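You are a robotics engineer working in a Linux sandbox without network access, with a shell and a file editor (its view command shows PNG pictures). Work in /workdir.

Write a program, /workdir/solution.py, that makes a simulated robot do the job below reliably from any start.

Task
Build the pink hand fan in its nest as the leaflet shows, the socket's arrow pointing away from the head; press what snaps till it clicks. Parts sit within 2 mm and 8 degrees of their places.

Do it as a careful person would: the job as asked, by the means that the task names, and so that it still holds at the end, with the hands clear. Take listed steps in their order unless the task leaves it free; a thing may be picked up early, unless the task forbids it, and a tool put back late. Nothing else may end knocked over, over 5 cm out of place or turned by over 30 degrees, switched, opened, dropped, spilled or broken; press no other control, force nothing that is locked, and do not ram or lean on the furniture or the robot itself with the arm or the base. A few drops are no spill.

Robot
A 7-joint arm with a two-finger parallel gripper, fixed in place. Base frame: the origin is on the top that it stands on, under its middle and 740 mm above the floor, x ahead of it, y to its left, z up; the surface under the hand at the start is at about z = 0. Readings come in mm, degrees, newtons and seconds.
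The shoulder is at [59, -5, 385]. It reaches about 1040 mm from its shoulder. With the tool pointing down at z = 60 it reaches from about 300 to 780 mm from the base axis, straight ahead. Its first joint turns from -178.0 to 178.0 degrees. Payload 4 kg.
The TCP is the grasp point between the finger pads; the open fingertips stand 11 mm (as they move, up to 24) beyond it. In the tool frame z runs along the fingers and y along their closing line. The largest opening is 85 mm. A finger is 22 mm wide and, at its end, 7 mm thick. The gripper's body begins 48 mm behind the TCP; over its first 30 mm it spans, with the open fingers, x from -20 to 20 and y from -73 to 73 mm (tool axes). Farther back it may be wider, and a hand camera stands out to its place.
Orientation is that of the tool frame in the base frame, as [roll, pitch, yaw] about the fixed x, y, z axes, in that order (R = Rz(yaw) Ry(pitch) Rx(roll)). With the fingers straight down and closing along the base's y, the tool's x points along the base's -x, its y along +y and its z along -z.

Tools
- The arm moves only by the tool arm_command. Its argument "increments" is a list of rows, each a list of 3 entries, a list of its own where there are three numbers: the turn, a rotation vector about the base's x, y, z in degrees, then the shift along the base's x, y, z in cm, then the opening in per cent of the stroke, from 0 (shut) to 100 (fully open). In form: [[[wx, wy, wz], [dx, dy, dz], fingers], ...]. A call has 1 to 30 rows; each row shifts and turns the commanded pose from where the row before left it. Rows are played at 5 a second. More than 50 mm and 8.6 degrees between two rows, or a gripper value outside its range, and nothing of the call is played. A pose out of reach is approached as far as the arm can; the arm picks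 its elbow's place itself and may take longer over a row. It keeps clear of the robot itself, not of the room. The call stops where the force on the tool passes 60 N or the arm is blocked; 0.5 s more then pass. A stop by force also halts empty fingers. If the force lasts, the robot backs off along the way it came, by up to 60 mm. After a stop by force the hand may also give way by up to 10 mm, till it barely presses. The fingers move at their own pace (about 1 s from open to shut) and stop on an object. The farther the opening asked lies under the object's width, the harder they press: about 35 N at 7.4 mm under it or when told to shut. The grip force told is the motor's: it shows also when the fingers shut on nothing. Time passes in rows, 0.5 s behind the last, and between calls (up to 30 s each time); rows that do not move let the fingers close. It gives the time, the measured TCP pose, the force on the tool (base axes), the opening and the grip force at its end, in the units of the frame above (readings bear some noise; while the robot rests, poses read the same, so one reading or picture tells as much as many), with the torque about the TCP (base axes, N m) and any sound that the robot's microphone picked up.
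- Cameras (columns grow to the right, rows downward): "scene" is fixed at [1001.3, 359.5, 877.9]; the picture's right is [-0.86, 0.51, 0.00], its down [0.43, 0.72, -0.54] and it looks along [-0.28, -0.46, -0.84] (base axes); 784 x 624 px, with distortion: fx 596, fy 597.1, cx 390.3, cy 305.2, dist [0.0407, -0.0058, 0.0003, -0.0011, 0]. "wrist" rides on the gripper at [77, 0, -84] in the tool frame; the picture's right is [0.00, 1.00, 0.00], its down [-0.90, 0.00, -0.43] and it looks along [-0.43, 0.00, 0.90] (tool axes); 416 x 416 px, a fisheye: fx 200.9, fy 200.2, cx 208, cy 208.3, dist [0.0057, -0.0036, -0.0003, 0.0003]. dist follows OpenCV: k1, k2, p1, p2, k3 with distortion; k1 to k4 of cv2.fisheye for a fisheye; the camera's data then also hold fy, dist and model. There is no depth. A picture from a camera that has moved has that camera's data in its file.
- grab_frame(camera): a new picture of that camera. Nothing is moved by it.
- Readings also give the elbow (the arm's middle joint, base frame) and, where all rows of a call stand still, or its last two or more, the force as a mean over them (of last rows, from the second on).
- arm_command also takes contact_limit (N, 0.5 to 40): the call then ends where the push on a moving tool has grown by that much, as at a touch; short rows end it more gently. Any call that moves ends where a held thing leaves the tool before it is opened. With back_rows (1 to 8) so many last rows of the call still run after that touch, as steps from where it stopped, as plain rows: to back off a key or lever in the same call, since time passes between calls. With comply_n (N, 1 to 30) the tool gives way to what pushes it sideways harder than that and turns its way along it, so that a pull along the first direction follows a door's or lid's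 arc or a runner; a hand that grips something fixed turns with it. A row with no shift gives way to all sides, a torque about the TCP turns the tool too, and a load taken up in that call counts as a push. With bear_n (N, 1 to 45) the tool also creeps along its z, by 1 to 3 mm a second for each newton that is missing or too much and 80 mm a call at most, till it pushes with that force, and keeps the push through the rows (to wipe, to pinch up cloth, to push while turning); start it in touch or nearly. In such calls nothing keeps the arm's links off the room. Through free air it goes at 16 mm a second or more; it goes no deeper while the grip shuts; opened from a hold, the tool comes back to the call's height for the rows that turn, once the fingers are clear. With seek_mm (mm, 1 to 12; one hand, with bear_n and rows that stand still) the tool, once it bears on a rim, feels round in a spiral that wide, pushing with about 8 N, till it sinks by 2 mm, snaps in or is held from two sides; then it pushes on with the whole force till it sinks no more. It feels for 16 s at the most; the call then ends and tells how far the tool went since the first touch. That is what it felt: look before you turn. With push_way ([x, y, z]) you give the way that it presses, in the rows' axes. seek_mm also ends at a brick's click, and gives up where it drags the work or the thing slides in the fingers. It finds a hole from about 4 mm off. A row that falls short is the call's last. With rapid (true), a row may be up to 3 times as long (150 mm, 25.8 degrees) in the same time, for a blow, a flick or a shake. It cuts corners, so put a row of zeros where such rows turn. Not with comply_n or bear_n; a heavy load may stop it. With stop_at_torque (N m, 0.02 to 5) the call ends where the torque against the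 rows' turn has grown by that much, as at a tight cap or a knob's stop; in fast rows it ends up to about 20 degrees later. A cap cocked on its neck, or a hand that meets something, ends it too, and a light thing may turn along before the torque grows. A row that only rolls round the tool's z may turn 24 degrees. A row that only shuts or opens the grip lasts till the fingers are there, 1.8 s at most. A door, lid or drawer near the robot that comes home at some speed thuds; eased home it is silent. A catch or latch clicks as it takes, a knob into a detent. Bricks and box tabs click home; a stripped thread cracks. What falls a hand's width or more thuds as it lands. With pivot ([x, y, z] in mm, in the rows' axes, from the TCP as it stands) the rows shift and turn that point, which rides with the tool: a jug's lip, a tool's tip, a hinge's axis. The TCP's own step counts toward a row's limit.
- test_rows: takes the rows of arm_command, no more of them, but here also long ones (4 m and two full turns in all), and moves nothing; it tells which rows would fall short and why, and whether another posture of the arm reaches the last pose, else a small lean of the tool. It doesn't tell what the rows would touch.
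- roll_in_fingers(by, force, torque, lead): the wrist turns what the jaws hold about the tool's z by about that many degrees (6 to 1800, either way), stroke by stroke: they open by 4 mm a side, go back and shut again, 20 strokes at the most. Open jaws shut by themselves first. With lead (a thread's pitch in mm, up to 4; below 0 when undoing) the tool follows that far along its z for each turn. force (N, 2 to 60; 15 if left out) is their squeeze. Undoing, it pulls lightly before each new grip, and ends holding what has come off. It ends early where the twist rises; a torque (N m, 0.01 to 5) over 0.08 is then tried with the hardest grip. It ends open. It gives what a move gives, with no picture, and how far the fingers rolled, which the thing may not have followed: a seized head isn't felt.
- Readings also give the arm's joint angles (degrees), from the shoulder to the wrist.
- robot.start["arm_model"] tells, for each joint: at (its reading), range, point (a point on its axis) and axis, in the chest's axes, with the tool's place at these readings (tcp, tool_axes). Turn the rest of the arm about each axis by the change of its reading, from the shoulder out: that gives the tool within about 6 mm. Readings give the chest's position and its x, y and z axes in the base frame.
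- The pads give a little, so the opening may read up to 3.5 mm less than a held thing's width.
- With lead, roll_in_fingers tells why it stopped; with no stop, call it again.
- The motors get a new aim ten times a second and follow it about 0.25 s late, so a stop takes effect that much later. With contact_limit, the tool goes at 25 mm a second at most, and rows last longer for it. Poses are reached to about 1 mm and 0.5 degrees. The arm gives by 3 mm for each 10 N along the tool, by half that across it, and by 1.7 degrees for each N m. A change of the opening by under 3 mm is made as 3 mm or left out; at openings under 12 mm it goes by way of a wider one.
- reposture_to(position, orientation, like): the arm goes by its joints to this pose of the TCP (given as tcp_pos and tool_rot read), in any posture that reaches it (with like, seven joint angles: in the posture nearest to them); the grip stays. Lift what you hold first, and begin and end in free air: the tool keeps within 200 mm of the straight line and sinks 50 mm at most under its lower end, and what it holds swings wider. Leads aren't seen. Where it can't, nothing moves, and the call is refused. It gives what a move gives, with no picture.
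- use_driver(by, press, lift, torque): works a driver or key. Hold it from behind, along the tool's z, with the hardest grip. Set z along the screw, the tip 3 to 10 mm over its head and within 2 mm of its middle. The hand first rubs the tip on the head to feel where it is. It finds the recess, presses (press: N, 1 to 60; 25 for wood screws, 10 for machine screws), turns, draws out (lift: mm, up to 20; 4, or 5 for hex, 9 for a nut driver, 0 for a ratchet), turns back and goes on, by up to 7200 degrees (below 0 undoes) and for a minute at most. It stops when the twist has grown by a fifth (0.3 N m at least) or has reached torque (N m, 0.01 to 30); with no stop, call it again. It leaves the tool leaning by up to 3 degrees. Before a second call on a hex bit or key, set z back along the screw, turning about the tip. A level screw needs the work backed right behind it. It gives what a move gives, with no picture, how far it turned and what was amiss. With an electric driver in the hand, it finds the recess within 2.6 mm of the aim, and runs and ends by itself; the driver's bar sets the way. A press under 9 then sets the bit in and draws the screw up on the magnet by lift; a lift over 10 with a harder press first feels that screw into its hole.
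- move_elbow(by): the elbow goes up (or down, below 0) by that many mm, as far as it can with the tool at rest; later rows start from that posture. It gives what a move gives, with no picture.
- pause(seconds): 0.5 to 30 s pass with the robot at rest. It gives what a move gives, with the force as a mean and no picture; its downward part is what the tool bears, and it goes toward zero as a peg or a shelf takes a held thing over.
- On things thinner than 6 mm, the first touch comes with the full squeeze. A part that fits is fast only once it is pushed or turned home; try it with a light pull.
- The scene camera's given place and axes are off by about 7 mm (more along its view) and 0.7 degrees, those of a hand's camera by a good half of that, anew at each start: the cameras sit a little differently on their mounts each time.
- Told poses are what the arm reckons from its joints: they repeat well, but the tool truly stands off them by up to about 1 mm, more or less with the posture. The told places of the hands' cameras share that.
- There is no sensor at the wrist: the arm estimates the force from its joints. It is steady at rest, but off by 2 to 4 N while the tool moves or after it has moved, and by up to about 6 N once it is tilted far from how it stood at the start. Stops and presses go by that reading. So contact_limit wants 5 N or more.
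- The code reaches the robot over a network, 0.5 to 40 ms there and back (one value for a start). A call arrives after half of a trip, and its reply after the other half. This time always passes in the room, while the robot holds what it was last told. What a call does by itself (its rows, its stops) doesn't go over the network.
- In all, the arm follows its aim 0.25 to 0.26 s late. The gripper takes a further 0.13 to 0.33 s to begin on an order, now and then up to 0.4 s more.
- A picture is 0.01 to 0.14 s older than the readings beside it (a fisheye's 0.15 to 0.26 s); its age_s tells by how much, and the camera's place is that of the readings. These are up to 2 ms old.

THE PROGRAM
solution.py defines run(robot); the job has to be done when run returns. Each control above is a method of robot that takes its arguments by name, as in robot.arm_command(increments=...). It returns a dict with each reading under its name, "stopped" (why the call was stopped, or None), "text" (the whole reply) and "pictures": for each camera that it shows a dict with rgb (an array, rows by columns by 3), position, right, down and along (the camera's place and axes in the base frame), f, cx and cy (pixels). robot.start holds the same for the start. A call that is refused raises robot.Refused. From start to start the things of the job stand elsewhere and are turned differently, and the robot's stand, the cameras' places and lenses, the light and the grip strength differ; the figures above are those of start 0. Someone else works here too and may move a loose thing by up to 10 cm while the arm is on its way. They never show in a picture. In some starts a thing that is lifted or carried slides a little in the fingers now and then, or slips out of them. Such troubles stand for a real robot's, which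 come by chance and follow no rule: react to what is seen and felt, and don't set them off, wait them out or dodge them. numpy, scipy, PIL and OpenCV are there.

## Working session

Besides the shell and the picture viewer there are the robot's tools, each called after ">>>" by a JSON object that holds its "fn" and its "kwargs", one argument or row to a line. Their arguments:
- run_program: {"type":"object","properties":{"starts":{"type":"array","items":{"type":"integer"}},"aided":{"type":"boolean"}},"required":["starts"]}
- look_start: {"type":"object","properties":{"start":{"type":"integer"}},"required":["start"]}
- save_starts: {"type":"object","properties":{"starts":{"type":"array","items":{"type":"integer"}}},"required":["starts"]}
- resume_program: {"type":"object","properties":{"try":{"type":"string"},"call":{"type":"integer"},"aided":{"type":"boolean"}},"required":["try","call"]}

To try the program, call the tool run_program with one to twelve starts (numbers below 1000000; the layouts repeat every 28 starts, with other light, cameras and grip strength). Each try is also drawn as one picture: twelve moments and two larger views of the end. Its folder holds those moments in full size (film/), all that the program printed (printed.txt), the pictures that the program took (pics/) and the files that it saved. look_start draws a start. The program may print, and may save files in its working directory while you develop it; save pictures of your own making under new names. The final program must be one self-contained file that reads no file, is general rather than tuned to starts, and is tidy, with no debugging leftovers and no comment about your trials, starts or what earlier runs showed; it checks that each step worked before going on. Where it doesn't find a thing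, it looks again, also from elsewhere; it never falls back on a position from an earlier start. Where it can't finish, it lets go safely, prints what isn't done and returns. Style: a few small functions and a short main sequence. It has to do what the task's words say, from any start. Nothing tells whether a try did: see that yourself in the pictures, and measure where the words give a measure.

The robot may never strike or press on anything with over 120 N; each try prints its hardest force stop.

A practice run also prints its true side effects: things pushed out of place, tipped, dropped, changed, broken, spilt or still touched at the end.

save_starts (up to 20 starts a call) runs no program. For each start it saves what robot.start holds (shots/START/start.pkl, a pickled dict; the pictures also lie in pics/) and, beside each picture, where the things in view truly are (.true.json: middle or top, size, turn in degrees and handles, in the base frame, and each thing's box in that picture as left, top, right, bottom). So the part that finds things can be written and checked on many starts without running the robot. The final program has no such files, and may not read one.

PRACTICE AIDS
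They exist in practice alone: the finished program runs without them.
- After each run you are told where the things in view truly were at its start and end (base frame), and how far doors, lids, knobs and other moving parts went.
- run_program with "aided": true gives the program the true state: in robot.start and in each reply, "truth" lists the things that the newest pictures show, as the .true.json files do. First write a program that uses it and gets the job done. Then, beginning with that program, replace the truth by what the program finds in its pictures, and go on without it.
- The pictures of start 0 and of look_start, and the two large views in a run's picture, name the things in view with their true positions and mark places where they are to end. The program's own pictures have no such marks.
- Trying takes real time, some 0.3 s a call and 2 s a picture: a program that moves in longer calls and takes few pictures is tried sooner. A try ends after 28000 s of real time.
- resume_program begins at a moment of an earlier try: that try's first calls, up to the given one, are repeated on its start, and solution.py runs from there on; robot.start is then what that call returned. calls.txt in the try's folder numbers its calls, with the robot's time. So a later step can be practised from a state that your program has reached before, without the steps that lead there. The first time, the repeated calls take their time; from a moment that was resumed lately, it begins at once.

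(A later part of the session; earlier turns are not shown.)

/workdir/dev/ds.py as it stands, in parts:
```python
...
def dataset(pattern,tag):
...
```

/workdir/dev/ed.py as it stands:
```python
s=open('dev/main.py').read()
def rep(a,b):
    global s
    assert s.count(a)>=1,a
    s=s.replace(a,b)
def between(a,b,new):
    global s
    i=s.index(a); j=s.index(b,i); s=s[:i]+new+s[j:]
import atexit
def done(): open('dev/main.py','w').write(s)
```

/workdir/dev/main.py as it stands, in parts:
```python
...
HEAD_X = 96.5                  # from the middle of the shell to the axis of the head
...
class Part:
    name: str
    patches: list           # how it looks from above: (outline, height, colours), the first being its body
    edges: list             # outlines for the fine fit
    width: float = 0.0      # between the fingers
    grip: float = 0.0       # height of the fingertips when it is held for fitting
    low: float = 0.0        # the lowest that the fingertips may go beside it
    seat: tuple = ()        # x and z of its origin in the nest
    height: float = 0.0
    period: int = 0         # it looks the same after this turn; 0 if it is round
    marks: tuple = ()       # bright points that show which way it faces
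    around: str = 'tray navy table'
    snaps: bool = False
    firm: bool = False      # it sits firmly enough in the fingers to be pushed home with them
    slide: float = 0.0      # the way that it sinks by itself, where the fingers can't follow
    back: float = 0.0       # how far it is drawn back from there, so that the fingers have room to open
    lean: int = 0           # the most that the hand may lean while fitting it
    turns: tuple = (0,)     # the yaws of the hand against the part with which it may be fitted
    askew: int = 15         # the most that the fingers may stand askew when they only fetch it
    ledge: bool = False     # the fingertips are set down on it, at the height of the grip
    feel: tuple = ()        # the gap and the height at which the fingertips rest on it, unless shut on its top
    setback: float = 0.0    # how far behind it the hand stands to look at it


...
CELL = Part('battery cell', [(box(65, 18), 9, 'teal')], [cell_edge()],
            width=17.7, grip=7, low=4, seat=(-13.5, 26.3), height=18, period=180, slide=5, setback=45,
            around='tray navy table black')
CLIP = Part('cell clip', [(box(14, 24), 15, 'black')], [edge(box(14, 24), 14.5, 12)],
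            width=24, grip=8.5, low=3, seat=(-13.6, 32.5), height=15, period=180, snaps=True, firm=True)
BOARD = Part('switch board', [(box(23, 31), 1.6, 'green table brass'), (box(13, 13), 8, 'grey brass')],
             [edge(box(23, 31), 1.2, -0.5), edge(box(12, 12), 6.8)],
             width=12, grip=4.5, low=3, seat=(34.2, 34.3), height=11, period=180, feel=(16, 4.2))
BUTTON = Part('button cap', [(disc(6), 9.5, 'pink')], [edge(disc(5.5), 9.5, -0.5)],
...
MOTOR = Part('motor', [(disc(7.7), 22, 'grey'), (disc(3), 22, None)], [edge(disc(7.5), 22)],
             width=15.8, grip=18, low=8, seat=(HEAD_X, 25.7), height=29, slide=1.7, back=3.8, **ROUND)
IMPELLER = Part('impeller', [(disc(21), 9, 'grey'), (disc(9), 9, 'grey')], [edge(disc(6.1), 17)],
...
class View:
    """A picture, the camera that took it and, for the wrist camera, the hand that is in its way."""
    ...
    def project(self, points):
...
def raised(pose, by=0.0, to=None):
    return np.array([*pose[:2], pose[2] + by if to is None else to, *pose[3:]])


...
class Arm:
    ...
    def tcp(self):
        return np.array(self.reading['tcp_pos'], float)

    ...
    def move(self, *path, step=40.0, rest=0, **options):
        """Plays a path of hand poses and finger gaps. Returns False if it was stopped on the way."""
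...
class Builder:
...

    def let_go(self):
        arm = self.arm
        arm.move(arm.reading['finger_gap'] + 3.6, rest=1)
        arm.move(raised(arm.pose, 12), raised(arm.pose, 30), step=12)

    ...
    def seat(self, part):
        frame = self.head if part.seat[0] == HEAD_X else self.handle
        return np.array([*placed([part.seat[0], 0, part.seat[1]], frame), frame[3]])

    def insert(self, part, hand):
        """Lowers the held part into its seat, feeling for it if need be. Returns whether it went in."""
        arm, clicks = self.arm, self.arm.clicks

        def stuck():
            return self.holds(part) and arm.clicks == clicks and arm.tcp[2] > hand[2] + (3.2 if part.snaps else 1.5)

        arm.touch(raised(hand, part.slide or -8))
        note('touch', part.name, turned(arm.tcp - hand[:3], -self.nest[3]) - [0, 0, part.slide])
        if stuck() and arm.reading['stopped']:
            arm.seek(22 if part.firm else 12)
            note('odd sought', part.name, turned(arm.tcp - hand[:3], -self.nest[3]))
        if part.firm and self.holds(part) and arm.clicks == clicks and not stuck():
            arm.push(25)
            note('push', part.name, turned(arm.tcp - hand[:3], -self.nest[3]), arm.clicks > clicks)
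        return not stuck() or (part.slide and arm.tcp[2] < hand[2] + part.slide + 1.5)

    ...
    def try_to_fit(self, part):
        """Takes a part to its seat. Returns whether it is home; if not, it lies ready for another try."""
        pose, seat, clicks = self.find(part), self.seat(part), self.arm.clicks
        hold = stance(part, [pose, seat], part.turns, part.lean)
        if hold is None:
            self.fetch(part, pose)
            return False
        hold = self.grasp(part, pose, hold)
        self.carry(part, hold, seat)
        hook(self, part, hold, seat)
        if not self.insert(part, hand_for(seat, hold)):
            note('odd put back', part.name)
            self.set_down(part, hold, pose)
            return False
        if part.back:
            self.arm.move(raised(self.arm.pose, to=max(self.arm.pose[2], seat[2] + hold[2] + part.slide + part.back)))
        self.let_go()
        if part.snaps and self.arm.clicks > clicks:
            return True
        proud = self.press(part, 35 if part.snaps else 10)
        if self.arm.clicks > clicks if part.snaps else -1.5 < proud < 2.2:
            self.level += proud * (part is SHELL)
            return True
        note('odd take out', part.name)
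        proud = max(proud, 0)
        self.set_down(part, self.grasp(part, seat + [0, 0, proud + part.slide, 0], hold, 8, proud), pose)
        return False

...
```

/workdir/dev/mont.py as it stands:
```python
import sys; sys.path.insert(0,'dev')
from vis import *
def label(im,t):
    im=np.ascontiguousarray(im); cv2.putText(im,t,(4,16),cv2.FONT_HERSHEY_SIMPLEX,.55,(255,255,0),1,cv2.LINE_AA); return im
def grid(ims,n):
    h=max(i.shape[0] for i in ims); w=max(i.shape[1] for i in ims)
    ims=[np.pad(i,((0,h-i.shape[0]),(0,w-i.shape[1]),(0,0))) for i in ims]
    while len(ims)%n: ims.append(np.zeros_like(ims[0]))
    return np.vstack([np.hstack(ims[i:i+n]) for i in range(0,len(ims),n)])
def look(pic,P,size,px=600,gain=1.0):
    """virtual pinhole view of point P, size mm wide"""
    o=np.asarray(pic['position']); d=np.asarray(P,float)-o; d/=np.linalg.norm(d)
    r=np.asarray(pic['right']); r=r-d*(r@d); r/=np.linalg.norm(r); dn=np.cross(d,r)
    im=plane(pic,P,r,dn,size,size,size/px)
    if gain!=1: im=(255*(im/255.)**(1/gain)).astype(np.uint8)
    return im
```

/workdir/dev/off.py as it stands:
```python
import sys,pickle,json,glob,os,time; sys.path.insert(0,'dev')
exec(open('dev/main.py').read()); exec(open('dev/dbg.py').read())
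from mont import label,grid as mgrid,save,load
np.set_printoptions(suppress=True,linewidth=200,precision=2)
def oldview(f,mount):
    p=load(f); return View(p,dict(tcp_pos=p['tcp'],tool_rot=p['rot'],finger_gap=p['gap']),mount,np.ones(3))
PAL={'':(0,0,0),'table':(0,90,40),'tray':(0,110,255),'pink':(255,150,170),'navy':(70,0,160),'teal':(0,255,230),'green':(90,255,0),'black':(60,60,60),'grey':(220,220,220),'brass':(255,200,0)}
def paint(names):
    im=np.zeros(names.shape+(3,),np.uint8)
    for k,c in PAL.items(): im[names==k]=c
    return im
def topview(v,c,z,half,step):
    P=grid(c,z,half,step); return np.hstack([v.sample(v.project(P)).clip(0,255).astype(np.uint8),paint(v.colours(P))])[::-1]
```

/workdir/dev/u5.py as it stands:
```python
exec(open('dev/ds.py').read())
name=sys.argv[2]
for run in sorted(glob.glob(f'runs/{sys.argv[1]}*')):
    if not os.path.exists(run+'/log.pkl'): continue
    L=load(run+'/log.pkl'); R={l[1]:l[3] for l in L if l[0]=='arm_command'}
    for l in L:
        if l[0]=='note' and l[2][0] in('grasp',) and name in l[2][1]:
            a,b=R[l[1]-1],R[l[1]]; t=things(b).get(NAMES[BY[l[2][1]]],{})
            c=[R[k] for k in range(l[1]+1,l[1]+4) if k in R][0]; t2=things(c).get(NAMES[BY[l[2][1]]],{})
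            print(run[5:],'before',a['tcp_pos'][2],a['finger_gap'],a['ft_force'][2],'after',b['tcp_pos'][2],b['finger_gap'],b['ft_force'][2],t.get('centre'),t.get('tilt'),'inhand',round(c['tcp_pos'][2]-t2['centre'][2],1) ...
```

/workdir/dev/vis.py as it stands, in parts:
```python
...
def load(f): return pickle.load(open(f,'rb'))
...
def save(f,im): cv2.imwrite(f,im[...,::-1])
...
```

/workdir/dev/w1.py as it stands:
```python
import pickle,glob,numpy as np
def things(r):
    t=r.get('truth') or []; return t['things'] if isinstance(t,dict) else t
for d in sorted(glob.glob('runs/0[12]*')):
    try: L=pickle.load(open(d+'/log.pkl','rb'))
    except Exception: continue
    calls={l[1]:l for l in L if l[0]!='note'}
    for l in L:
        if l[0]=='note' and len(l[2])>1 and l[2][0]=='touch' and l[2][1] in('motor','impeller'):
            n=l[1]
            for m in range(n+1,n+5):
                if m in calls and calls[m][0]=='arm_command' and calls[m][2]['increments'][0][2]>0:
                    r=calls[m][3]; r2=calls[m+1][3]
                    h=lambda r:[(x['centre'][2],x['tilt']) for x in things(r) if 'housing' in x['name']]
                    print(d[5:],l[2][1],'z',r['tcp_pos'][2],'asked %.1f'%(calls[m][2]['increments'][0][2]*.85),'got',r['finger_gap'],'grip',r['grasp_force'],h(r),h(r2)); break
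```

```bash
cd /workdir; cat > dev/w2.py <<'E'
exec(open('dev/ds.py').read())
from mont import look
ims=[]
for run,o,n,part,tp,vf in dataset('030_start17','fit'):
    if part is BOARD and len(ims)<1:
        v=vf(); c=v.project(np.array(tp[:3])); k=9; half=30; x0,y0=c-half
        ims.append(cv2.warpAffine(v.rgb.clip(0,255).astype(np.uint8),np.array([[k,0,-x0*k],[0,k,-y0*k]]),(2*half*k,)*2,flags=cv2.INTER_CUBIC))
    if part is CLIP:
        v=vf(); c=v.project(np.array([656,-319,8.])); k=9; half=30; x0,y0=c-half
        ims.append(cv2.warpAffine(v.rgb.clip(0,255).astype(np.uint8),np.array([[k,0,-x0*k],[0,k,-y0*k]]),(2*half*k,)*2,flags=cv2.INTER_CUBIC))
save(mgrid(ims,2),'b1')
E
python dev/w2.py; ls -t v | head -2
```

```text
a.png
b.pngTraceback (most recent call last):
  File "/workdir/dev/w2.py", line 11, in <module>
    save(mgrid(ims,2),'b1')
    ~~~~^^^^^^^^^^^^^^^^^^^
  File "/workdir/dev/vis.py", line 20, in save
    def save(f,im): cv2.imwrite(f,im[...,::-1])
                                  ~~^^^^^^^^^^
TypeError: string indices must be integers, not 'tuple'
```

```bash
cd /workdir; sed -i "s/save(mgrid(ims,2),'b1')/save('v\/a.png',mgrid(ims,2))/" dev/w2.py; python dev/w2.py
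```

```text
(no output)
```

View /workdir/v/a.png

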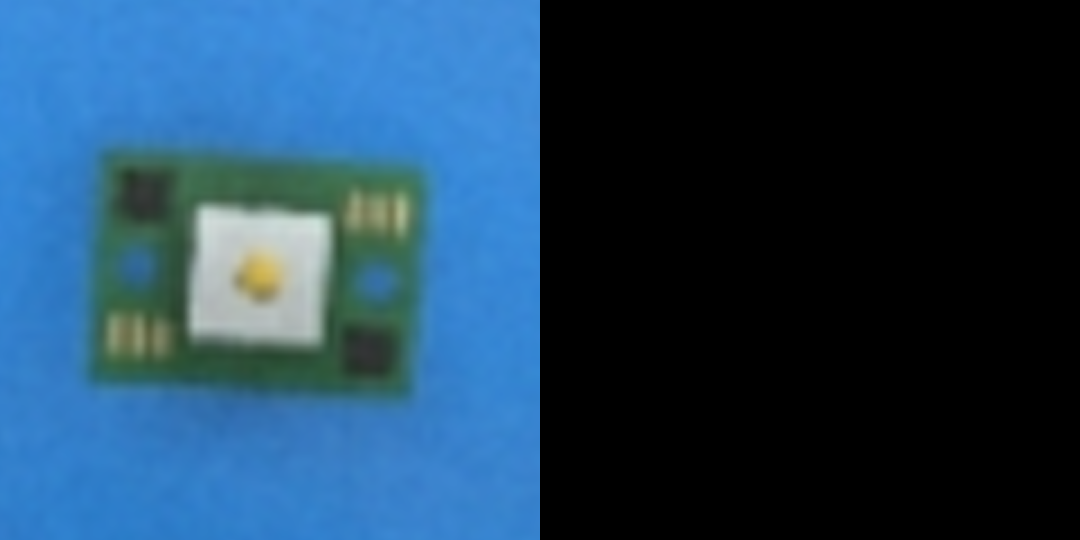

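```bash
cd /workdir; cat > dev/w3.py <<'E'
import pickle,glob,numpy as np,collections
def things(r):
    t=r.get('truth') or []; return t['things'] if isinstance(t,dict) else t
cnt=collections.Counter(); ev=[]
for d in sorted(glob.glob('runs/0[1-9]*')):
    if int(d[5:8])<19 or int(d[5:8]) in (25,28,29): continue
    try: L=pickle.load(open(d+'/log.pkl','rb'))
    except Exception: continue
    calls={l[1]:l for l in L if l[0]!='note'}
    for l in L:
        if l[0]=='note' and l[2][0]=='grasp':
            name=l[2][1]; n=l[1]
            def rel(m):
                r=calls[m][3]; t=[x for x in things(r) if all(w in x['name'] for w in name.split()) and 'tray' not in x['name']]
                return (r['tcp_pos'][2]-t[0]['centre'][2],r['finger_gap'],t[0]['tilt']) if t and 'tcp_pos' in r else None
            a=rel(n)
            if not a or n+2 not in calls or calls[n+1][0]!='arm_command' or calls[n+1][2]['increments'][0][2]>0: continue
            cnt[name]+=1
            for m in (n+1,n+2):
                if calls[m][0]!='arm_command' or calls[m][2]['increments'][0][2]>0 or calls[m][2].get('contact_limit'): break
                b=rel(m)
                if b and (b[0]-a[0]>1.6 or b[1]<a[1]-3):
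                    ev.append((name,d[5:],m-n,round(b[0]-a[0],1),a[1],b[1],b[2],(calls[m][3]['stopped'] or '')[:30],len(calls[m][2]['increments']))); break
print(dict(cnt))
for e in sorted(ev): print(*e)
E
python dev/w3.py
```

```text
{'handle shell': 29, 'socket block': 43, 'battery cell': 27, 'cell clip': 25, 'switch board': 25, 'button cap': 25, 'head housing': 22, 'motor': 32, 'impeller': 23, 'front grille': 12, 'display cap': 12, 'front ring': 12, 'handle cover': 12}
battery cell 019_start1 2 1.8 17.9 17.7 11  11
battery cell 030_start25 2 25.6 18.0 0.0 11 stopped in row 8: the held thi 8
button cap 027_start1 2 1.8 11.5 11.5 0  17
handle shell 019_start6 2 3.8 40.0 40.0 1  13
head housing 019_start1 2 74.6 54.5 38.9 90 stopped in row 5: the held thi 12
motor 027_start15 2 52.8 15.6 0.0 90 stopped in row 10: the held th 19
motor 030_start17 1 76.5 15.6 0.0 90 stopped in row 5: the held thi 5
socket block 019_start7 2 1.9 20.1 20.1 0  13
```

```bash
cd /workdir; cat > dev/w4.py <<'E'
import pickle,glob,sys,numpy as np,collections
from scipy.spatial.transform import Rotation as Rot
def things(r):
    t=r.get('truth') or []; return t['things'] if isinstance(t,dict) else t
cnt=collections.Counter(); ev=[]
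for d in sorted(glob.glob('runs/0[1-9]*')):
    k=int(d[5:8])
    if k<int(sys.argv[1]) or k in (25,28,29): continue
    try: L=pickle.load(open(d+'/log.pkl','rb'))
    except Exception: continue
    calls={l[1]:l for l in L if l[0]!='note'}
    for l in L:
        if l[0]=='note' and l[2][0]=='grasp':
            name=l[2][1]; n=l[1]
            def rel(m):
                r=calls[m][3]; t=[x for x in things(r) if name.split()[-1] in x['name'] and name.split()[0] in x['name'] and 'tray' not in x['name']]
                if not t or 'tcp_pos' not in r: return None
                R=Rot.from_euler('xyz',r['tool_rot'],degrees=True)
                return R.inv().apply(np.array(t[0]['centre'])-r['tcp_pos']),r['finger_gap'],t[0]['tilt'],t[0]['yaw']-r['tool_rot'][2]
            a=rel(n)
            if not a or n+2 not in calls or calls[n+1][0]!='arm_command' or calls[n+1][2]['increments'][0][2]>0: continue
            cnt[name]+=1; m=n+1
            while m in calls and calls[m][0]=='arm_command' and calls[m][2]['increments'][0][2]==0 and not calls[m][2].get('contact_limit'):
                b=rel(m)
                if b and (np.linalg.norm(b[0]-a[0])>1.9 or b[1]<a[1]-3 or 2<abs(b[2]-a[2]) and 'cell' not in name):
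                    ev.append((d[5:],name,m-n,str(np.round(b[0]-a[0],1)),a[1],b[1],a[2],b[2],round((b[3]-a[3]+180)%360-180),(calls[m][3]['stopped'] or '')[:17],len(calls[m][2]['increments']))); break
                m+=1
print(dict(cnt))
for e in sorted(ev): print(*e)
E
python dev/w4.py 19
```

```text
{'handle shell': 29, 'socket block': 43, 'battery cell': 27, 'cell clip': 25, 'switch board': 25, 'button cap': 25, 'head housing': 22, 'motor': 32, 'impeller': 23, 'front grille': 12, 'display cap': 12, 'front ring': 12, 'handle cover': 12}
019_start1 head housing 2 [ 65.2 -54.5  74.8] 54.5 38.9 0 90 9 stopped in row 5: 12
019_start2 motor 2 [-0.4  0.6 -3.8] 16.0 16.0 0 45 -7  15
019_start3 impeller 2 [-2.5 -0.6  0.1] 13.7 13.7 0 19 0  13
019_start5 head housing 2 [ 1.3 -0.1 -0.1] 54.8 54.8 0 3 1  12
019_start6 handle shell 2 [0.7 0.  3.8] 40.0 40.0 0 1 0  13
019_start7 socket block 2 [-0.7  0.1  1.9] 20.1 20.1 0 0 1  13
027_start15 motor 2 [ 4.3 94.7 53.4] 15.6 0.0 0 90 -70 stopped in row 10 19
030_start17 motor 1 [-19.1  12.2  76.5] 15.6 0.0 0 90 -46 stopped in row 5: 5
030_start25 battery cell 2 [-0.  -0.7 25.6] 18.0 0.0 12 11 0 stopped in row 8: 8
```

```bash
cd /workdir; cat dev/slide.py | head -70; for r in 020 021 027 030; do python dev/slide.py $r | grep -v "^$" | head -30; done
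```

```text
exec(open("dev/held.py").read().split("\nif __na"+"me__")[0])
NAMES={SHELL:'ribbed handle shell',BLOCK:'charging socket block',CELL:'fan battery cell',CLIP:'cell clip',BOARD:'switch board',BUTTON:'button cap',HOUSING:'head housing',MOTOR:'small motor',IMPELLER:'loose impeller',GRILLE:'front grille',CAP:'display cap',RING:'front ring',COVER:'handle cover'}
BY={p.name:p for p in STEPS}
def things(o):
    t=o.get('truth') or []; t=t['things'] if isinstance(t,dict) else t
    return {x['name']:x for x in t}
def inhand(r,part):
    t=things(r).get(NAMES[part])
    if t is None: return None
    R=Rot.from_euler('xyz',r['tool_rot'],degrees=True)
    return np.r_[turned(np.array(t['centre'])-r['tcp_pos'],-r['tool_rot'][2]),t.get('tilt',0),r['finger_gap']]
if __name__=='__main__':
  for run in sorted(os.path.dirname(f) for f in glob.glob(f"runs/{sys.argv[1]}*/log.pkl")):
    L=load(run+'/log.pkl'); R={l[1]:l[3] for l in L if l[0]=='arm_command'}; g=None; out=[]; k=0
    for l in L:
        if l[0]=='note' and l[2][0]=='grasp': g=l[1]
        if l[0]=='note' and l[2][0]=='carried':
            part=BY[l[2][1]]; a,b=inhand(R[g],part),inhand(R[l[1]],part); k+=1
            if a is None or b is None: continue
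            d=b-a
            if abs(d[:3]).max()>1.7 or abs(d[3])>2:
                e=things(R[l[1]])[NAMES[part]]
                out.append(f'#{k} @{l[1]} {part.name} {np.round(d,1).tolist()}'+(f" DROP z{e['centre'][2]} tilt{e.get('tilt')}" if d[2]<-9 else ''))
    print(run[5:],k,*out)
020_start10 14 #6 @110 button cap [0.2, -0.2, -1.8, 0.0, 0.0]
020_start2 14
020_start3 15
020_start4 7
020_start5 2
020_start6 14
020_start7 13
020_start9 15
021_start1 13 #12 @218 front ring [0.4, 1.8, -0.1, 1.0, 0.0]
021_start11 15
021_start12 15 #15 @257 handle cover [0.3, -0.3, -5.3, 1.0, 0.0]
021_start13 15 #8 @136 head housing [0.6, -0.1, 0.8, 3.0, 0.0]
021_start15 11
021_start16 15
021_start4 16
021_start5 15 #4 @73 battery cell [0.5, 25.0, -52.9, 159.0, -18.0] DROP z9.0 tilt172
021_start8 15
027_start1 24 #6 @95 button cap [0.1, -0.1, -1.8, 0.0, 0.0]
027_start14 18
027_start15 9 #9 @166 motor [9.9, -94.6, -52.8, 90.0, -15.6] DROP z8.0 tilt90
027_start8 15
030_start17 13 #10 @176 head housing [2.0, -0.2, 1.8, 6.0, 0.0] #13 @213 motor [-19.4, -12.0, -76.5, 90.0, -15.6] DROP z8.0 tilt90
030_start18 16
030_start19 14
030_start20 15
030_start21 14
030_start22 13
030_start23 15
030_start24 15
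030_start25 4 #4 @68 battery cell [-0.0, 0.6, -25.6, -1.0, -18.0] DROP z36.0 tilt11
030_start26 15
030_start27 13
```

```bash
cd /workdir; cat > /tmp/e.py <<'E'
exec(open('dev/ed.py').read())
rep("""    back: float = 0.0       # how far it is drawn back from there, so that the fingers have room to open
""","""    spare: float = 4.0      # how far the fingers may open at its seat
""")
rep("width=15.8, grip=18, low=8, seat=(HEAD_X, 25.7), height=29, slide=1.7, back=3.8,","width=15.8, grip=14.5, low=8, seat=(HEAD_X, 25.7), height=29, slide=5.3, spare=1.7,")
rep("width=17.7, grip=7, low=4, seat=(-13.5, 26.3), height=18, period=180, slide=5,","width=17.7, grip=4.5, low=4, seat=(-13.5, 26.3), height=18, period=180, slide=7.8,")
rep("width=12, grip=4.5, low=3,","width=12, grip=3.6, low=3,")
rep("""        if part.back:
            self.arm.move(raised(self.arm.pose, to=max(self.arm.pose[2], seat[2] + hold[2] + part.slide + part.back)))
        self.let_go()
""","""        self.let_go(part.spare)
""")
rep("def let_go(self):","def let_go(self, spare=4.0):")
rep("arm.reading['finger_gap'] + 3.6, rest=1)","arm.reading['finger_gap'] + spare, rest=1)")
rep("arm.tcp[2] < hand[2] + part.slide + 1.5)","arm.tcp[2] < hand[2] + part.slide + 1)")
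done()
E
python /tmp/e.py; cat dev/main.py dev/dbg.py > solution.py
```

```text
(no output)
```

>>> {"fn": "run_program", "kwargs": {
  "starts": [17,25,15,5],
  "aided": true
}}

```text
start 17: the program ran to its end; ended at 336 s after 181 calls; force stops 0; side effects: none; picture: runs/031_start17/film.png
truly, at the start (base frame, mm): ribbed handle shell middle [722.0, -367.0, 11.0], turned 88.0 degrees; charging socket block middle [718.0, -477.0, 14.0], turned 88.0 degrees; fan battery cell middle [578.0, -142.0, 9.0], turned 69.0 degrees; switch board middle [656.0, -319.0, 10.0], turned 88.0 degrees; head housing middle [762.0, 102.0, 31.0], turned 98.0 degrees; small motor middle [763.0, 198.0, 19.0], turned 98.0 degrees; front grille middle [635.0, 71.0, 8.0], turned 98.0 degrees; cell clip middle [653.0, -389.0, 11.0], turned 88.0 degrees; button cap middle [650.0, -459.0, 10.0], turned 88.0 degrees; loose impeller middle [700.0, 176.0, 12.0], turned 98.0 degrees; display cap middle [699.0, 82.0, 8.0], turned 98.0 degrees; front ring middle [619.0, 159.0, 9.0], turned 98.0 degrees; handle cover middle [588.0, -386.0, 13.0], turned 88.0 degrees; boxed wrist strap middle [384.0, 196.0, 14.0], turned 90.0 degrees; hand fan leaflet middle [386.0, -88.0, 133.0], turned 87.0 degrees; boxed wrist strap middle [386.0, 247.0, 14.0], turned 89.0 degrees
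truly, at the end (base frame, mm): ribbed handle shell middle [715.0, -163.0, 32.0], turned 90.0 degrees; charging socket block middle [715.0, -217.0, 37.0], turned 90.0 degrees; fan battery cell middle [715.0, -177.0, 36.0], turned 90.0 degrees; switch board middle [715.0, -129.0, 40.0], turned 90.0 degrees; head housing middle [715.0, -76.0, 35.0], turned 89.0 degrees; small motor middle [650.0, -130.0, 8.0], turned 91.0 degrees; front grille middle [635.0, 71.0, 8.0], turned 98.0 degrees; cell clip middle [715.0, -177.0, 40.0], turned 90.0 degrees; button cap middle [715.0, -129.0, 47.0], turned 91.0 degrees; loose impeller middle [700.0, 176.0, 12.0], turned 98.0 degrees; display cap middle [699.0, 82.0, 8.0], turned 98.0 degrees; front ring middle [619.0, 159.0, 9.0], turned 98.0 degrees; handle cover middle [588.0, -386.0, 13.0], turned 88.0 degrees; handle parts tray middle [656.0, -389.0, 7.0], turned 88.0 degrees; hand fan leaflet middle [386.0, -88.0, 133.0], turned 87.0 degrees
Trying again, as the motor was lost on its way.
Not done, as the motor was not found. Still to fit: motor, impeller, front grille, display cap, front ring, handle cover

start 25: the program ran to its end; ended at 405 s after 207 calls; force stops 0; side effects: none; picture: runs/031_start25/film.png
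truly, at the start (base frame, mm): ribbed handle shell middle [676.0, -368.0, 11.0], turned 87.0 degrees; charging socket block middle [671.0, -478.0, 14.0], turned 87.0 degrees; fan battery cell middle [512.0, -193.0, 12.0], turned 90.0 degrees; switch board middle [611.0, -319.0, 10.0], turned 87.0 degrees; head housing middle [628.0, 111.0, 31.0], turned 85.0 degrees; small motor middle [650.0, 203.0, 19.0], turned 85.0 degrees; front grille middle [497.0, 109.0, 8.0], turned 85.0 degrees; cell clip middle [607.0, -389.0, 11.0], turned 87.0 degrees; button cap middle [604.0, -459.0, 10.0], turned 87.0 degrees; loose impeller middle [584.0, 196.0, 12.0], turned 85.0 degrees; display cap middle [562.0, 106.0, 8.0], turned 85.0 degrees; front ring middle [502.0, 199.0, 9.0], turned 85.0 degrees; handle cover middle [542.0, -386.0, 13.0], turned 87.0 degrees; hand fan leaflet middle [308.0, -206.0, 133.0], turned 83.0 degrees; handle parts tray middle [610.0, -389.0, 7.0], turned 87.0 degrees; head parts tray middle [566.0, 148.0, 7.0], turned 85.0 degrees
truly, at the end (base frame, mm): ribbed handle shell middle [615.0, -162.0, 32.0], turned 90.0 degrees; head housing middle [615.0, -76.0, 35.0], turned 90.0 degrees; front grille middle [615.0, -66.0, 62.0], turned 90.0 degrees; button cap middle [615.0, -128.0, 47.0], turned 92.0 degrees; loose impeller middle [615.0, -66.0, 49.0], turned 91.0 degrees; display cap middle [615.0, -66.0, 65.0], turned 90.0 degrees; front ring middle [615.0, -66.0, 63.0], turned 90.0 degrees; handle cover middle [615.0, -162.0, 42.0], turned 90.0 degrees; handle parts tray middle [610.0, -389.0, 7.0], turned 87.0 degrees; hand fan leaflet middle [308.0, -206.0, 133.0], turned 83.0 degrees; head parts tray middle [566.0, 148.0, 7.0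], turned 85.0 degrees
The fan is built.

start 15: the program ran to its end; ended at 426 s after 219 calls; force stops 0; side effects: none; picture: runs/031_start15/film.png
truly, at the start (base frame, mm): ribbed handle shell middle [708.0, -319.0, 11.0], turned 86.0 degrees; charging socket block middle [701.0, -428.0, 14.0], turned 86.0 degrees; fan battery cell middle [520.0, -33.0, 9.0], turned 77.0 degrees; switch board middle [644.0, -269.0, 10.0], turned 86.0 degrees; head housing middle [772.0, 187.0, 31.0], turned 108.0 degrees; small motor middle [756.0, 281.0, 19.0], turned 108.0 degrees; front grille middle [653.0, 134.0, 8.0], turned 108.0 degrees; cell clip middle [639.0, -339.0, 11.0], turned 86.0 degrees; button cap middle [634.0, -409.0, 10.0], turned 86.0 degrees; loose impeller middle [699.0, 249.0, 12.0], turned 108.0 degrees; display cap middle [714.0, 156.0, 8.0], turned 108.0 degrees; front ring middle [621.0, 218.0, 9.0], turned 108.0 degrees; handle cover middle [574.0, -334.0, 13.0], turned 86.0 degrees; boxed wrist strap middle [336.0, 297.0, 14.0], turned 89.0 degrees; boxed wrist strap middle [334.0, 246.0, 14.0], turned 90.0 degrees; boxed wrist strap middle [336.0, 349.0, 14.0], turned 88.0 degrees
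truly, at the end (base frame, mm): ribbed handle shell middle [665.0, -113.0, 32.0], turned 90.0 degrees; head housing middle [665.0, -26.0, 35.0], turned 90.0 degrees; front grille middle [665.0, -17.0, 62.0], turned 90.0 degrees; button cap middle [664.0, -79.0, 47.0], turned 91.0 degrees; loose impeller middle [664.0, -16.0, 49.0], turned 90.0 degrees; display cap middle [665.0, -17.0, 65.0], turned 89.0 degrees; front ring middle [665.0, -17.0, 63.0], turned 90.0 degrees; handle cover middle [665.0, -113.0, 42.0], turned 90.0 degrees; handle parts tray middle [642.0, -339.0, 7.0], turned 86.0 degrees; hand fan leaflet middle [376.0, -17.0, 133.0], turned 87.0 degrees; head parts tray middle [700.0, 197.0, 7.0], turned 108.0 degrees
The fan is built.

start 5: the program ran to its end; ended at 473 s after 238 calls; force stops 0; side effects: none; picture: runs/031_start5/film.png
truly, at the start (base frame, mm): ribbed handle shell middle [683.0, -316.0, 11.0], turned 89.0 degrees; charging socket block middle [682.0, -426.0, 14.0], turned 89.0 degrees; fan battery cell middle [505.0, -94.0, 9.0], turned 87.0 degrees; switch board middle [615.0, -271.0, 10.0], turned 89.0 degrees; head housing middle [672.0, 157.0, 31.0], turned 89.0 degrees; small motor middle [688.0, 252.0, 19.0], turned 89.0 degrees; front grille middle [541.0, 147.0, 8.0], turned 89.0 degrees; cell clip middle [614.0, -341.0, 11.0], turned 89.0 degrees; button cap middle [614.0, -411.0, 10.0], turned 89.0 degrees; loose impeller middle [623.0, 240.0, 12.0], turned 89.0 degrees; display cap middle [606.0, 148.0, 8.0], turned 89.0 degrees; front ring middle [540.0, 237.0, 9.0], turned 89.0 degrees; handle cover middle [549.0, -340.0, 13.0], turned 89.0 degrees; head parts tray middle [607.0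, 191.0, 7.0], turned 89.0 degrees; boxed wrist strap middle [336.0, 297.0, 14.0], turned 89.0 degrees; boxed wrist strap middle [334.0, 246.0, 14.0], turned 90.0 degrees
truly, at the end (base frame, mm): ribbed handle shell middle [665.0, -113.0, 32.0], turned 90.0 degrees; head housing middle [665.0, -26.0, 35.0], turned 91.0 degrees; front grille middle [665.0, -18.0, 62.0], turned 90.0 degrees; button cap middle [665.0, -78.0, 47.0], turned 90.0 degrees; loose impeller middle [665.0, -17.0, 49.0], turned 91.0 degrees; display cap middle [665.0, -18.0, 65.0], turned 91.0 degrees; front ring middle [665.0, -17.0, 63.0], turned 91.0 degrees; handle cover middle [665.0, -113.0, 42.0], turned 90.0 degrees; handle parts tray middle [617.0, -341.0, 7.0], turned 89.0 degrees; hand fan leaflet middle [366.0, -81.0, 133.0], turned 91.0 degrees; head parts tray middle [607.0, 191.0, 7.0], turned 89.0 degrees
Trying again, as the battery cell could not be gripped.
The fan is built.
```

```bash
cd /workdir; python dev/summ.py 031 10; python dev/hid.py 031 2.3 6 | grep -v '^$' | grep -v " 0$"; python dev/w1.py | grep "^031.*motor"; python dev/slide.py 031; python dev/u5.py 031 board; grep -h "battery" runs/031_start5/log.txt
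```

```text
== runs/031_start15 grasps 15 cpu 25 The fan is built.
   206 STOP stopped in row 1: the held thing left the tool; the commanded pose is now the measured one
   214 touch handle cover [-0.36 -1.18 5.90]
   215 odd sought handle cover [0.64 1.02 1.00]
== runs/031_start17 grasps 11 cpu 17 Trying again, as the motor was lost on its way.
Not done, as the motor
   156 STOP stopped in row 4: the held thing left the tool; the commanded pose is now the measured one
   158 fit motor 0.22 [645.0 -129.7 0.00 99.75]
   160 fit motor 0.00 [726.8 182.5 0.00 0.00]
   162 fit motor 0.00 [656.7 -338.7 0.00 0.00]
   176 fit motor 0.21 [645.5 -132.7 0.00 99.75]
   178 fit motor 0.14 [676.0 -27.91 0.00 99.75]
   180 fit motor 0.13 [464.3 -295.4 0.00 99.75]
== runs/031_start25 grasps 14 cpu 25 The fan is built.
   119 touch head housing [-0.22 -0.31 8.00]
   120 STOP stopped in row 3: it sank and bears again, or is held from two sides; the commanded pose is now the measured one
   120 odd sought head housing [-0.02 -1.21 0.00]
   203 touch handle cover [-0.26 -0.31 7.90]
   204 STOP stopped in row 3: it sank and bears again, or is held from two sides; the commanded pose is now the measured one
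   204 odd sought handle cover [0.94 0.79 0.30]
== runs/031_start5 grasps 17 cpu 27 Trying again, as the battery cell could not be gripped.
The fan is bui
   55 touch socket block [-0.41 0.12 6.70]
   56 STOP stopped in row 3: it sank and bears again, or is held from two sides; the commanded pose is now the measured one
   56 odd sought socket block [1.30 2.41 0.00]
   67 odd grasp battery cell [0.31 0.26 0.28] 0.00
   70 fit battery cell 0.00 [499.5 -129.0 0.00 80.00]
   72 fit battery cell 0.00 [499.7 -130.6 0.00 80.00]
   219 touch handle cover [-0.06 -0.99 8.10]
   220 STOP stopped in row 3: it sank and bears again, or is held from two sides; the commanded pose is now the measured one
   220 odd sought handle cover [0.95 1.30 4.60]
   220 odd put back handle cover
== runs/031_start15 2
   70 [battery cell:touch] fan battery cell [ 0.  0. -7.] tilt 11>11
   148 [motor:touch] small motor [ 0.  0. -5.] tilt 1>0
== runs/031_start17 1
   70 [battery cell:touch] fan battery cell [ 0. -1. -7.] tilt 8>7
== runs/031_start25 4
   70 [battery cell:touch] fan battery cell [-1.  0. -7.] tilt 11>11
   137 [motor:touch] small motor [ 0.  0. -4.] tilt 1>0
   203 [handle cover:carried] charging socket block [ 0.  0. -1.] tilt 0>4
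   204 [handle cover:touch] charging socket block [-1.  1.  0.] tilt 4>0
== runs/031_start5 20
   65 [battery cell:fit] fan battery cell [ -9. -52.   0.] tilt 11>31
   66 [battery cell:fit] fan battery cell [ -3. -28.   0.] tilt 31>63
   87 [battery cell:touch] fan battery cell [ 0.  0. -8.] tilt 57>49
   153 [motor:touch] small motor [-1.  1. -5.] tilt 0>0
   234 [handle cover:touch] charging socket block [ 2.  1. -1.] tilt 0>3
   235 [handle cover:touch] charging socket block [-1. -1.  3.] tilt 3>0
031_start15 15
031_start17 11 #11 @156 motor [-3.3, -22.5, -60.4, 90.0, -16.0] DROP z8.0 tilt90
031_start25 14
031_start5 16 #4 @85 battery cell [-0.6, -0.2, 1.0, -3.0, -0.4] #15 @222 handle cover [0.7, -0.1, -3.2, 3.0, 0.0]
031_start15 before 31.3 24.0 1.5 after 31.0 12.0 2.0 [644.0, -269.0, 10.0] 0 inhand 21.8 12.0 0
031_start17 before 30.9 24.2 0.7 after 31.3 12.1 0.9 [656.0, -319.0, 10.0] 0 inhand 21.5 12.1 0
031_start25 before 31.8 24.0 -0.6 after 32.0 12.1 -0.3 [611.0, -319.0, 10.0] 0 inhand 22.3 12.1 0
031_start5 before 30.9 23.6 1.2 after 30.9 12.0 1.2 [616.0, -271.0, 10.0] 0 inhand 21.5 12.0 0
  62 candidate battery cell 0.83 [503.7 -95.64 0.00 87.64]
  64 fit battery cell 0.84 [504.5 -93.96 0.00 87.61]
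  67 grasp battery cell [0.31 0.26 0.28] 0.00 [-0.70 -1.20 -0.20]
  67 odd grasp battery cell [0.31 0.26 0.28] 0.00
  70 fit battery cell 0.00 [499.5 -129.0 0.00 80.00]
  70 candidate battery cell 0.83 [503.7 -95.64 0.00 87.64]
  72 fit battery cell 0.00 [499.7 -130.6 0.00 80.00]
  78 candidate battery cell 0.83 [492.4 -175.7 0.00 84.22]
  80 fit battery cell 0.80 [492.9 -174.0 0.00 84.30]
  83 grasp battery cell [0.05 -0.10 0.48] 18.00 [-1.10 -2.10 0.40]
  85 carried battery cell None 17.60
  86 touch battery cell [0.10 -0.04 -0.20]
  91 pressed battery cell 0.48
```

```bash
cd /workdir; cat dev/x2.py | head -50; ls runs/025_*/drops.pkl; cat dev/held.py | head -30
```

```text
def note(*a): pass
NAMES={SHELL:'ribbed handle shell',BLOCK:'charging socket block',CELL:'fan battery cell',CLIP:'cell clip',BOARD:'switch board',BUTTON:'button cap',HOUSING:'head housing',MOTOR:'small motor',IMPELLER:'loose impeller',GRILLE:'front grille',CAP:'display cap',RING:'front ring',COVER:'handle cover'}
def run(robot):
    import pickle
    b=Builder(robot); arm=b.arm; b.calibrate(b.find_nest()); out=[]; shots=[]
    def tr(part):
        t=arm.reading['truth']; t=t['things'] if isinstance(t,dict) else t
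        return ([x for x in t if x['name']==NAMES[part]]+[None])[0]
    for part in STEPS:
        try:
            pose=b.find(part,None); yaw,lean=stance(part,pose)
            h=b.grasp(part,pose,yaw,lean,max(part.grip,part.low+11*abs(np.sin(np.radians(lean)))*bool(lean)))
            if h is None: continue
            up=raised(arm.pose,41 if part.seat[0]!=HEAD_X or part is HOUSING else 55)
            way=b.nest[:2]-pose[:2]; way=np.r_[way/np.linalg.norm(way),0,0,0]
            arm.move(up,step=15,rest=2); arm.move(part.width+2,up+12*way,step=4,rest=4)
            v=arm.look_at(pose,b.nest[3],100,setback=40); t=tr(part)
            shots.append(dict(part=part.name,pic=v.picture,reading={k:x for k,x in arm.reading.items() if k!='pictures'},mount=arm.mount,gains=arm.gains,truth=t))
            out.append(f"{part.name} d{np.linalg.norm(np.array(t['centre'][:2])-pose[:2]):.0f} z{t['centre'][2]:.0f} t{t.get('tilt')} y{wrap(t['yaw']-pose[3]):.0f}" if t else part.name+' unseen')
        except Failed as e: out.append(str(e))
    print(' | '.join(out)); pickle.dump(shots,open('drops.pkl','wb'))
runs/025_start1/drops.pkl
runs/025_start13/drops.pkl
runs/025_start16/drops.pkl
runs/025_start7/drops.pkl
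exec(open('dev/off.py').read())
from PIL import Image
def pics(run):
    """(call no, notes after it, picture, reading, truth) for each wrist picture"""
    L=load(f'{run}/log.pkl'); out=[]; last=None; mount=np.zeros(6)
    files=sorted(glob.glob(f'{run}/pics/*_wrist.png')); files=[f for f in files if not f.endswith('000_wrist.png')]; k=0
    for l in L:
        if l[0]=='note':
            if l[2][0]=='calibrated': mount=l[2][2]
            if out and out[-1]['n']==l[1]: out[-1]['notes'].append(l[2])
        elif l[0]=='grab_frame':
            if l[2]['camera']!='wrist': continue
            f=files[k]; k+=1; j=json.load(open(f[:-4]+'.json'))
            out.append(dict(n=l[1],notes=[],file=f,cam=j,reading=last,truth=l[3].get('truth')))
        else: last=l[3]
    for o in out: o['mount']=mount
    return out
def view(o,gains=None):
    p=dict(o['cam']); p['rgb']=np.array(Image.open(o['file']).convert('RGB')); p['position']=np.array(p['position'])
    return View(p,o['reading'],o['mount'],gains)
def tagged(P,tag): return [o for o in P if any(n[0]==tag for n in o['notes'])]
if __name__=='__main__':
    P=pics(sys.argv[1]); print(P[0]['cam'].keys(),len(P))
    ims=[]
    for o in tagged(P,'held'):
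        im=np.array(Image.open(o['file']).convert('RGB'))[150:370,108:308]
        ims.append(label(cv2.resize(im,None,fx=1.7,fy=1.7,interpolation=cv2.INTER_CUBIC),o['notes'][0][1]))
    save('v/a.png',mgrid(ims,5))
```

```bash
cd /workdir; cat > dev/w5.py <<'E'
exec(open('dev/ds.py').read())
ims=[]; cases=[]
def crop(v,c,half=40,k=4):
    c=v.project(np.array(c,float)); x0,y0=c-half
    return cv2.warpAffine(v.rgb.clip(0,255).astype(np.uint8),np.array([[k,0,-x0*k],[0,k,-y0*k]]),(2*half*k,)*2,flags=cv2.INTER_CUBIC)
for f in sorted(glob.glob('runs/025_*/drops.pkl')):
    for s in pickle.load(open(f,'rb')):
        t=s['truth']
        if t and t.get('tilt',0)>20 and 'cell'!=s['part'][-4:]:
            v=View(s['pic'],s['reading'],s['mount'],s['gains']); cases.append((s['part'],v,t))
for pat,n0 in (('030_start17',215),('031_start17',158),('027_start15',166)):
    k=0
    for run,o,n,part,tp,vf in dataset(pat,'fit'):
        t=things(o).get('small motor')
        if o['n']>=n0 and t and np.linalg.norm(np.array(t['centre'][:2])-o['cam']['position'][:2])<60 and k<1: cases.append(('motor',vf(),t)); k+=1
for name,v,t in cases:
    ims.append(label(crop(v,t['centre'],60 if 'hous' in name else 30,3 if 'hous' in name else 6),f"{name} t{t['tilt']} y{t['yaw']} z{t['centre'][2]}")); print(name,t)
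save('v/a.png',mgrid(ims,4))
E
python dev/w5.py
```

```text
button cap {'name': 'button cap', 'centre': [545.0, -369.0, 10.0], 'size': [12.0, 12.0, 11.0], 'yaw': 90.0, 'tilt': 180, 'foot_top_z': [4.0, 15.0]}
motor {'name': 'small motor', 'centre': [777.0, 265.0, 8.0], 'size': [16.0, 16.0, 29.0], 'yaw': 66.0, 'tilt': 90, 'foot_top_z': [-2.0, 18.0]}
button cap {'name': 'button cap', 'centre': [549.0, -318.0, 10.0], 'size': [12.0, 12.0, 11.0], 'yaw': 91.0, 'tilt': 180, 'foot_top_z': [4.0, 15.0]}
motor {'name': 'small motor', 'centre': [661.0, 375.0, 12.0], 'size': [16.0, 16.0, 29.0], 'yaw': -168.0, 'tilt': 90, 'foot_top_z': [2.0, 22.0]}
cell clip {'name': 'cell clip', 'centre': [647.0, -247.0, 17.0], 'size': [14.0, 24.0, 15.0], 'yaw': 90.0, 'tilt': 143, 'foot_top_z': [4.0, 30.0]}
head housing {'name': 'head housing', 'centre': [804.0, 285.0, 42.0], 'size': [75.0, 55.0, 54.0], 'yaw': 159.0, 'tilt': 82, 'foot_top_z': [-8.0, 91.0]}
socket block {'name': 'charging socket block', 'centre': [690.0, -336.0, 14.0], 'size': [8.0, 20.0, 19.0], 'yaw': 88.0, 'tilt': 90, 'foot_top_z': [4.0, 24.0]}
motor {'name': 'small motor', 'centre': [642.0, -148.0, 8.0], 'size': [16.0, 16.0, 29.0], 'yaw': 38.0, 'tilt': 90, 'foot_top_z': [-3.0, 19.0]}
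motor {'name': 'small motor', 'centre': [650.0, -130.0, 8.0], 'size': [16.0, 16.0, 29.0], 'yaw': 91.0, 'tilt': 90, 'foot_top_z': [0.0, 16.0]}
motor {'name': 'small motor', 'centre': [829.0, -7.0, 8.0], 'size': [16.0, 16.0, 29.0], 'yaw': 39.0, 'tilt': 90, 'foot_top_z': [-3.0, 19.0]}
```

View /workdir/v/a.png

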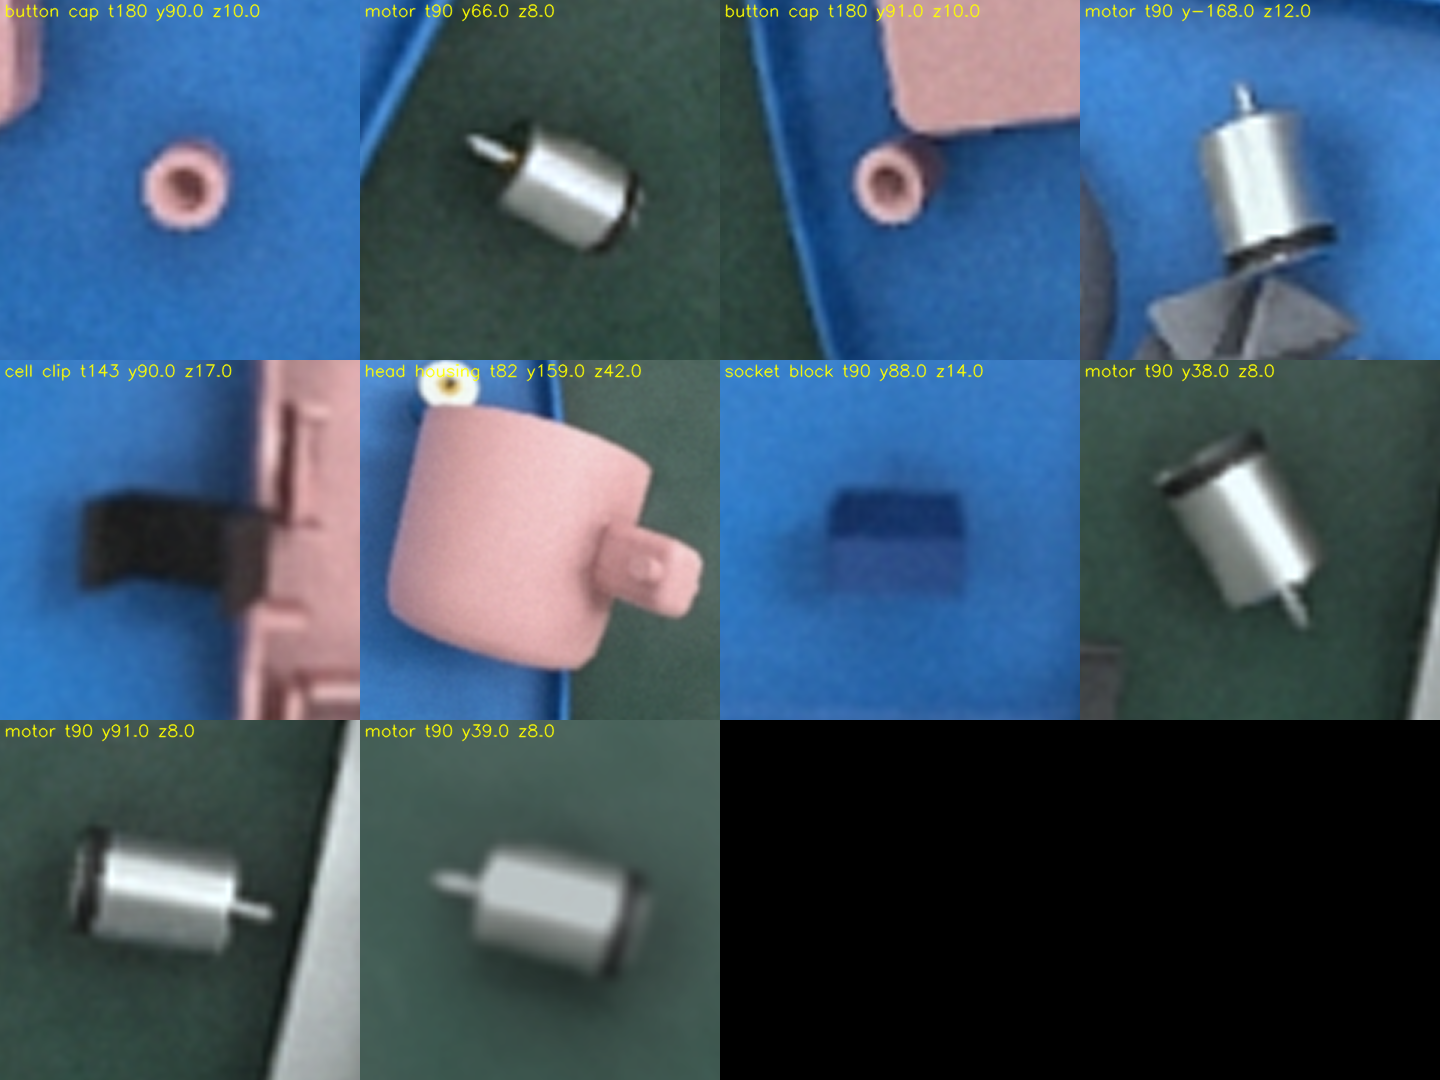

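```bash
cd /workdir; ls shots | tr '\n' ' '; python - <<'E'
import json,glob,numpy as np,os
for s in range(28):
    f=glob.glob(f'shots/{s}/pics/*scene*.true.json')+glob.glob(f'shots/{s}/*scene*.true.json')
    if not f: continue
    t=json.load(open(f[0])); t=t['things'] if isinstance(t,dict) else t
    d={x['name']:x for x in t}
    g=lambda k:[(x['centre'][:2],x['yaw']) for n,x in d.items() if k in n][:1]
    print(s,'nest',g('nest'),'leaf',g('leaflet'),'trays',g('handle parts'),g('head parts'))
E
```

```text
0 1 10 11 12 13 14 15 16 17 18 19 2 20 21 22 23 24 25 26 27 28 29 3 32 37 4 5 6 7 8 9 0 nest [] leaf [([341.0, -136.0], 89.0)] trays [([624.0, -346.0], 93.0)] []
1 nest [] leaf [([302.0, -122.0], 84.0)] trays [([573.0, -300.0], 88.0)] []
2 nest [] leaf [([304.0, -78.0], 85.0)] trays [] []
3 nest [] leaf [] trays [] []
4 nest [] leaf [] trays [([736.0, -199.0], -173.0)] []
5 nest [] leaf [] trays [] [([607.0, 191.0], 89.0)]
6 nest [] leaf [([344.0, -73.0], 87.0)] trays [([615.0, -248.0], 90.0)] []
7 nest [] leaf [([355.0, -91.0], 96.0)] trays [([618.0, -247.0], 87.0)] []
8 nest [] leaf [([375.0, -55.0], 88.0)] trays [([616.0, -341.0], 89.0)] []
9 nest [] leaf [([213.0, 193.0], 132.0)] trays [] []
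10 nest [] leaf [([304.0, 24.0], 84.0)] trays [([567.0, -252.0], 89.0)] [([629.0, 267.0], 76.0)]
11 nest [] leaf [([407.0, 41.0], 88.0)] trays [([654.0, -294.0], 90.0)] []
12 nest [] leaf [([414.0, -61.0], 86.0)] trays [] [([701.0, 263.0], 99.0)]
13 nest [] leaf [([383.0, 15.0], 89.0)] trays [([640.0, -247.0], 92.0)] []
14 nest [] leaf [([398.0, -176.0], 85.0)] trays [] []
15 nest [] leaf [] trays [] []
16 nest [] leaf [([371.0, 60.0], 93.0)] trays [] [([708.0, 262.0], 94.0)]
17 nest [] leaf [([386.0, -88.0], 87.0)] trays [] []
18 nest [] leaf [([363.0, -93.0], 95.0)] trays [([635.0, -397.0], 92.0)] [([663.0, 156.0], 60.0)]
19 nest [] leaf [] trays [] [([648.0, 274.0], 118.0)]
20 nest [] leaf [] trays [] []
21 nest [] leaf [([368.0, -164.0], 85.0)] trays [([619.0, -297.0], 91.0)] []
22 nest [] leaf [([288.0, -92.0], 93.0)] trays [] [([619.0, 215.0], 63.0)]
23 nest [] leaf [] trays [] []
24 nest [] leaf [([303.0, -99.0], 98.0)] trays [([614.0, -294.0], 89.0)] [([647.0, 260.0], 90.0)]
25 nest [] leaf [([308.0, -206.0], 83.0)] trays [([610.0, -389.0], 87.0)] [([566.0, 148.0], 85.0)]
26 nest [] leaf [([358.0, -151.0], 83.0)] trays [([615.0, -348.0], 90.0)] []
27 nest [] leaf [([315.0, -32.0], 90.0)] trays [([549.0, -342.0], 88.0)] []
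```

```bash
cd /workdir; python - <<'E'
import cv2,numpy as np,glob
ims=[cv2.resize(cv2.imread(glob.glob(f'shots/{s}/pics/*scene.png')[0]),None,fx=.8,fy=.8) for s in (4,9,17)]
h=min(i.shape[0] for i in ims); cv2.imwrite('v/a.png',np.hstack([i[:h] for i in ims]))
E
grep -h "calibrated\|free place" runs/02[01]_start4/log.txt runs/020_start9/log.txt | cut -c1-120
```

```text
  17 calibrated [512.8 -235.6 0.00 179.7] [0.00 -0.14 0.23 2.03 -2.11 -4.23] 0.99
  43 free place [613.7 -189.5 4.00] 41.97
 120 free place [605.0 -156.8 4.00] 37.58
  17 calibrated [512.7 -235.4 0.00 179.8] [0.10 -0.24 0.12 2.48 -1.87 -4.16] 0.99
  43 free place [647.8 -259.6 4.00] 34.39
 119 free place [647.8 -259.6 4.00] 34.39
 162 free place [227.8 -280.5 4.00] 36.39
  13 calibrated [479.6 390.1 0.00 135.1] [-0.30 0.27 -0.40 2.34 0.02 -3.32] 0.99
 136 free place [317.5 625.8 4.00] 36.79
 165 free place [317.3 626.0 4.00] 37.18
```

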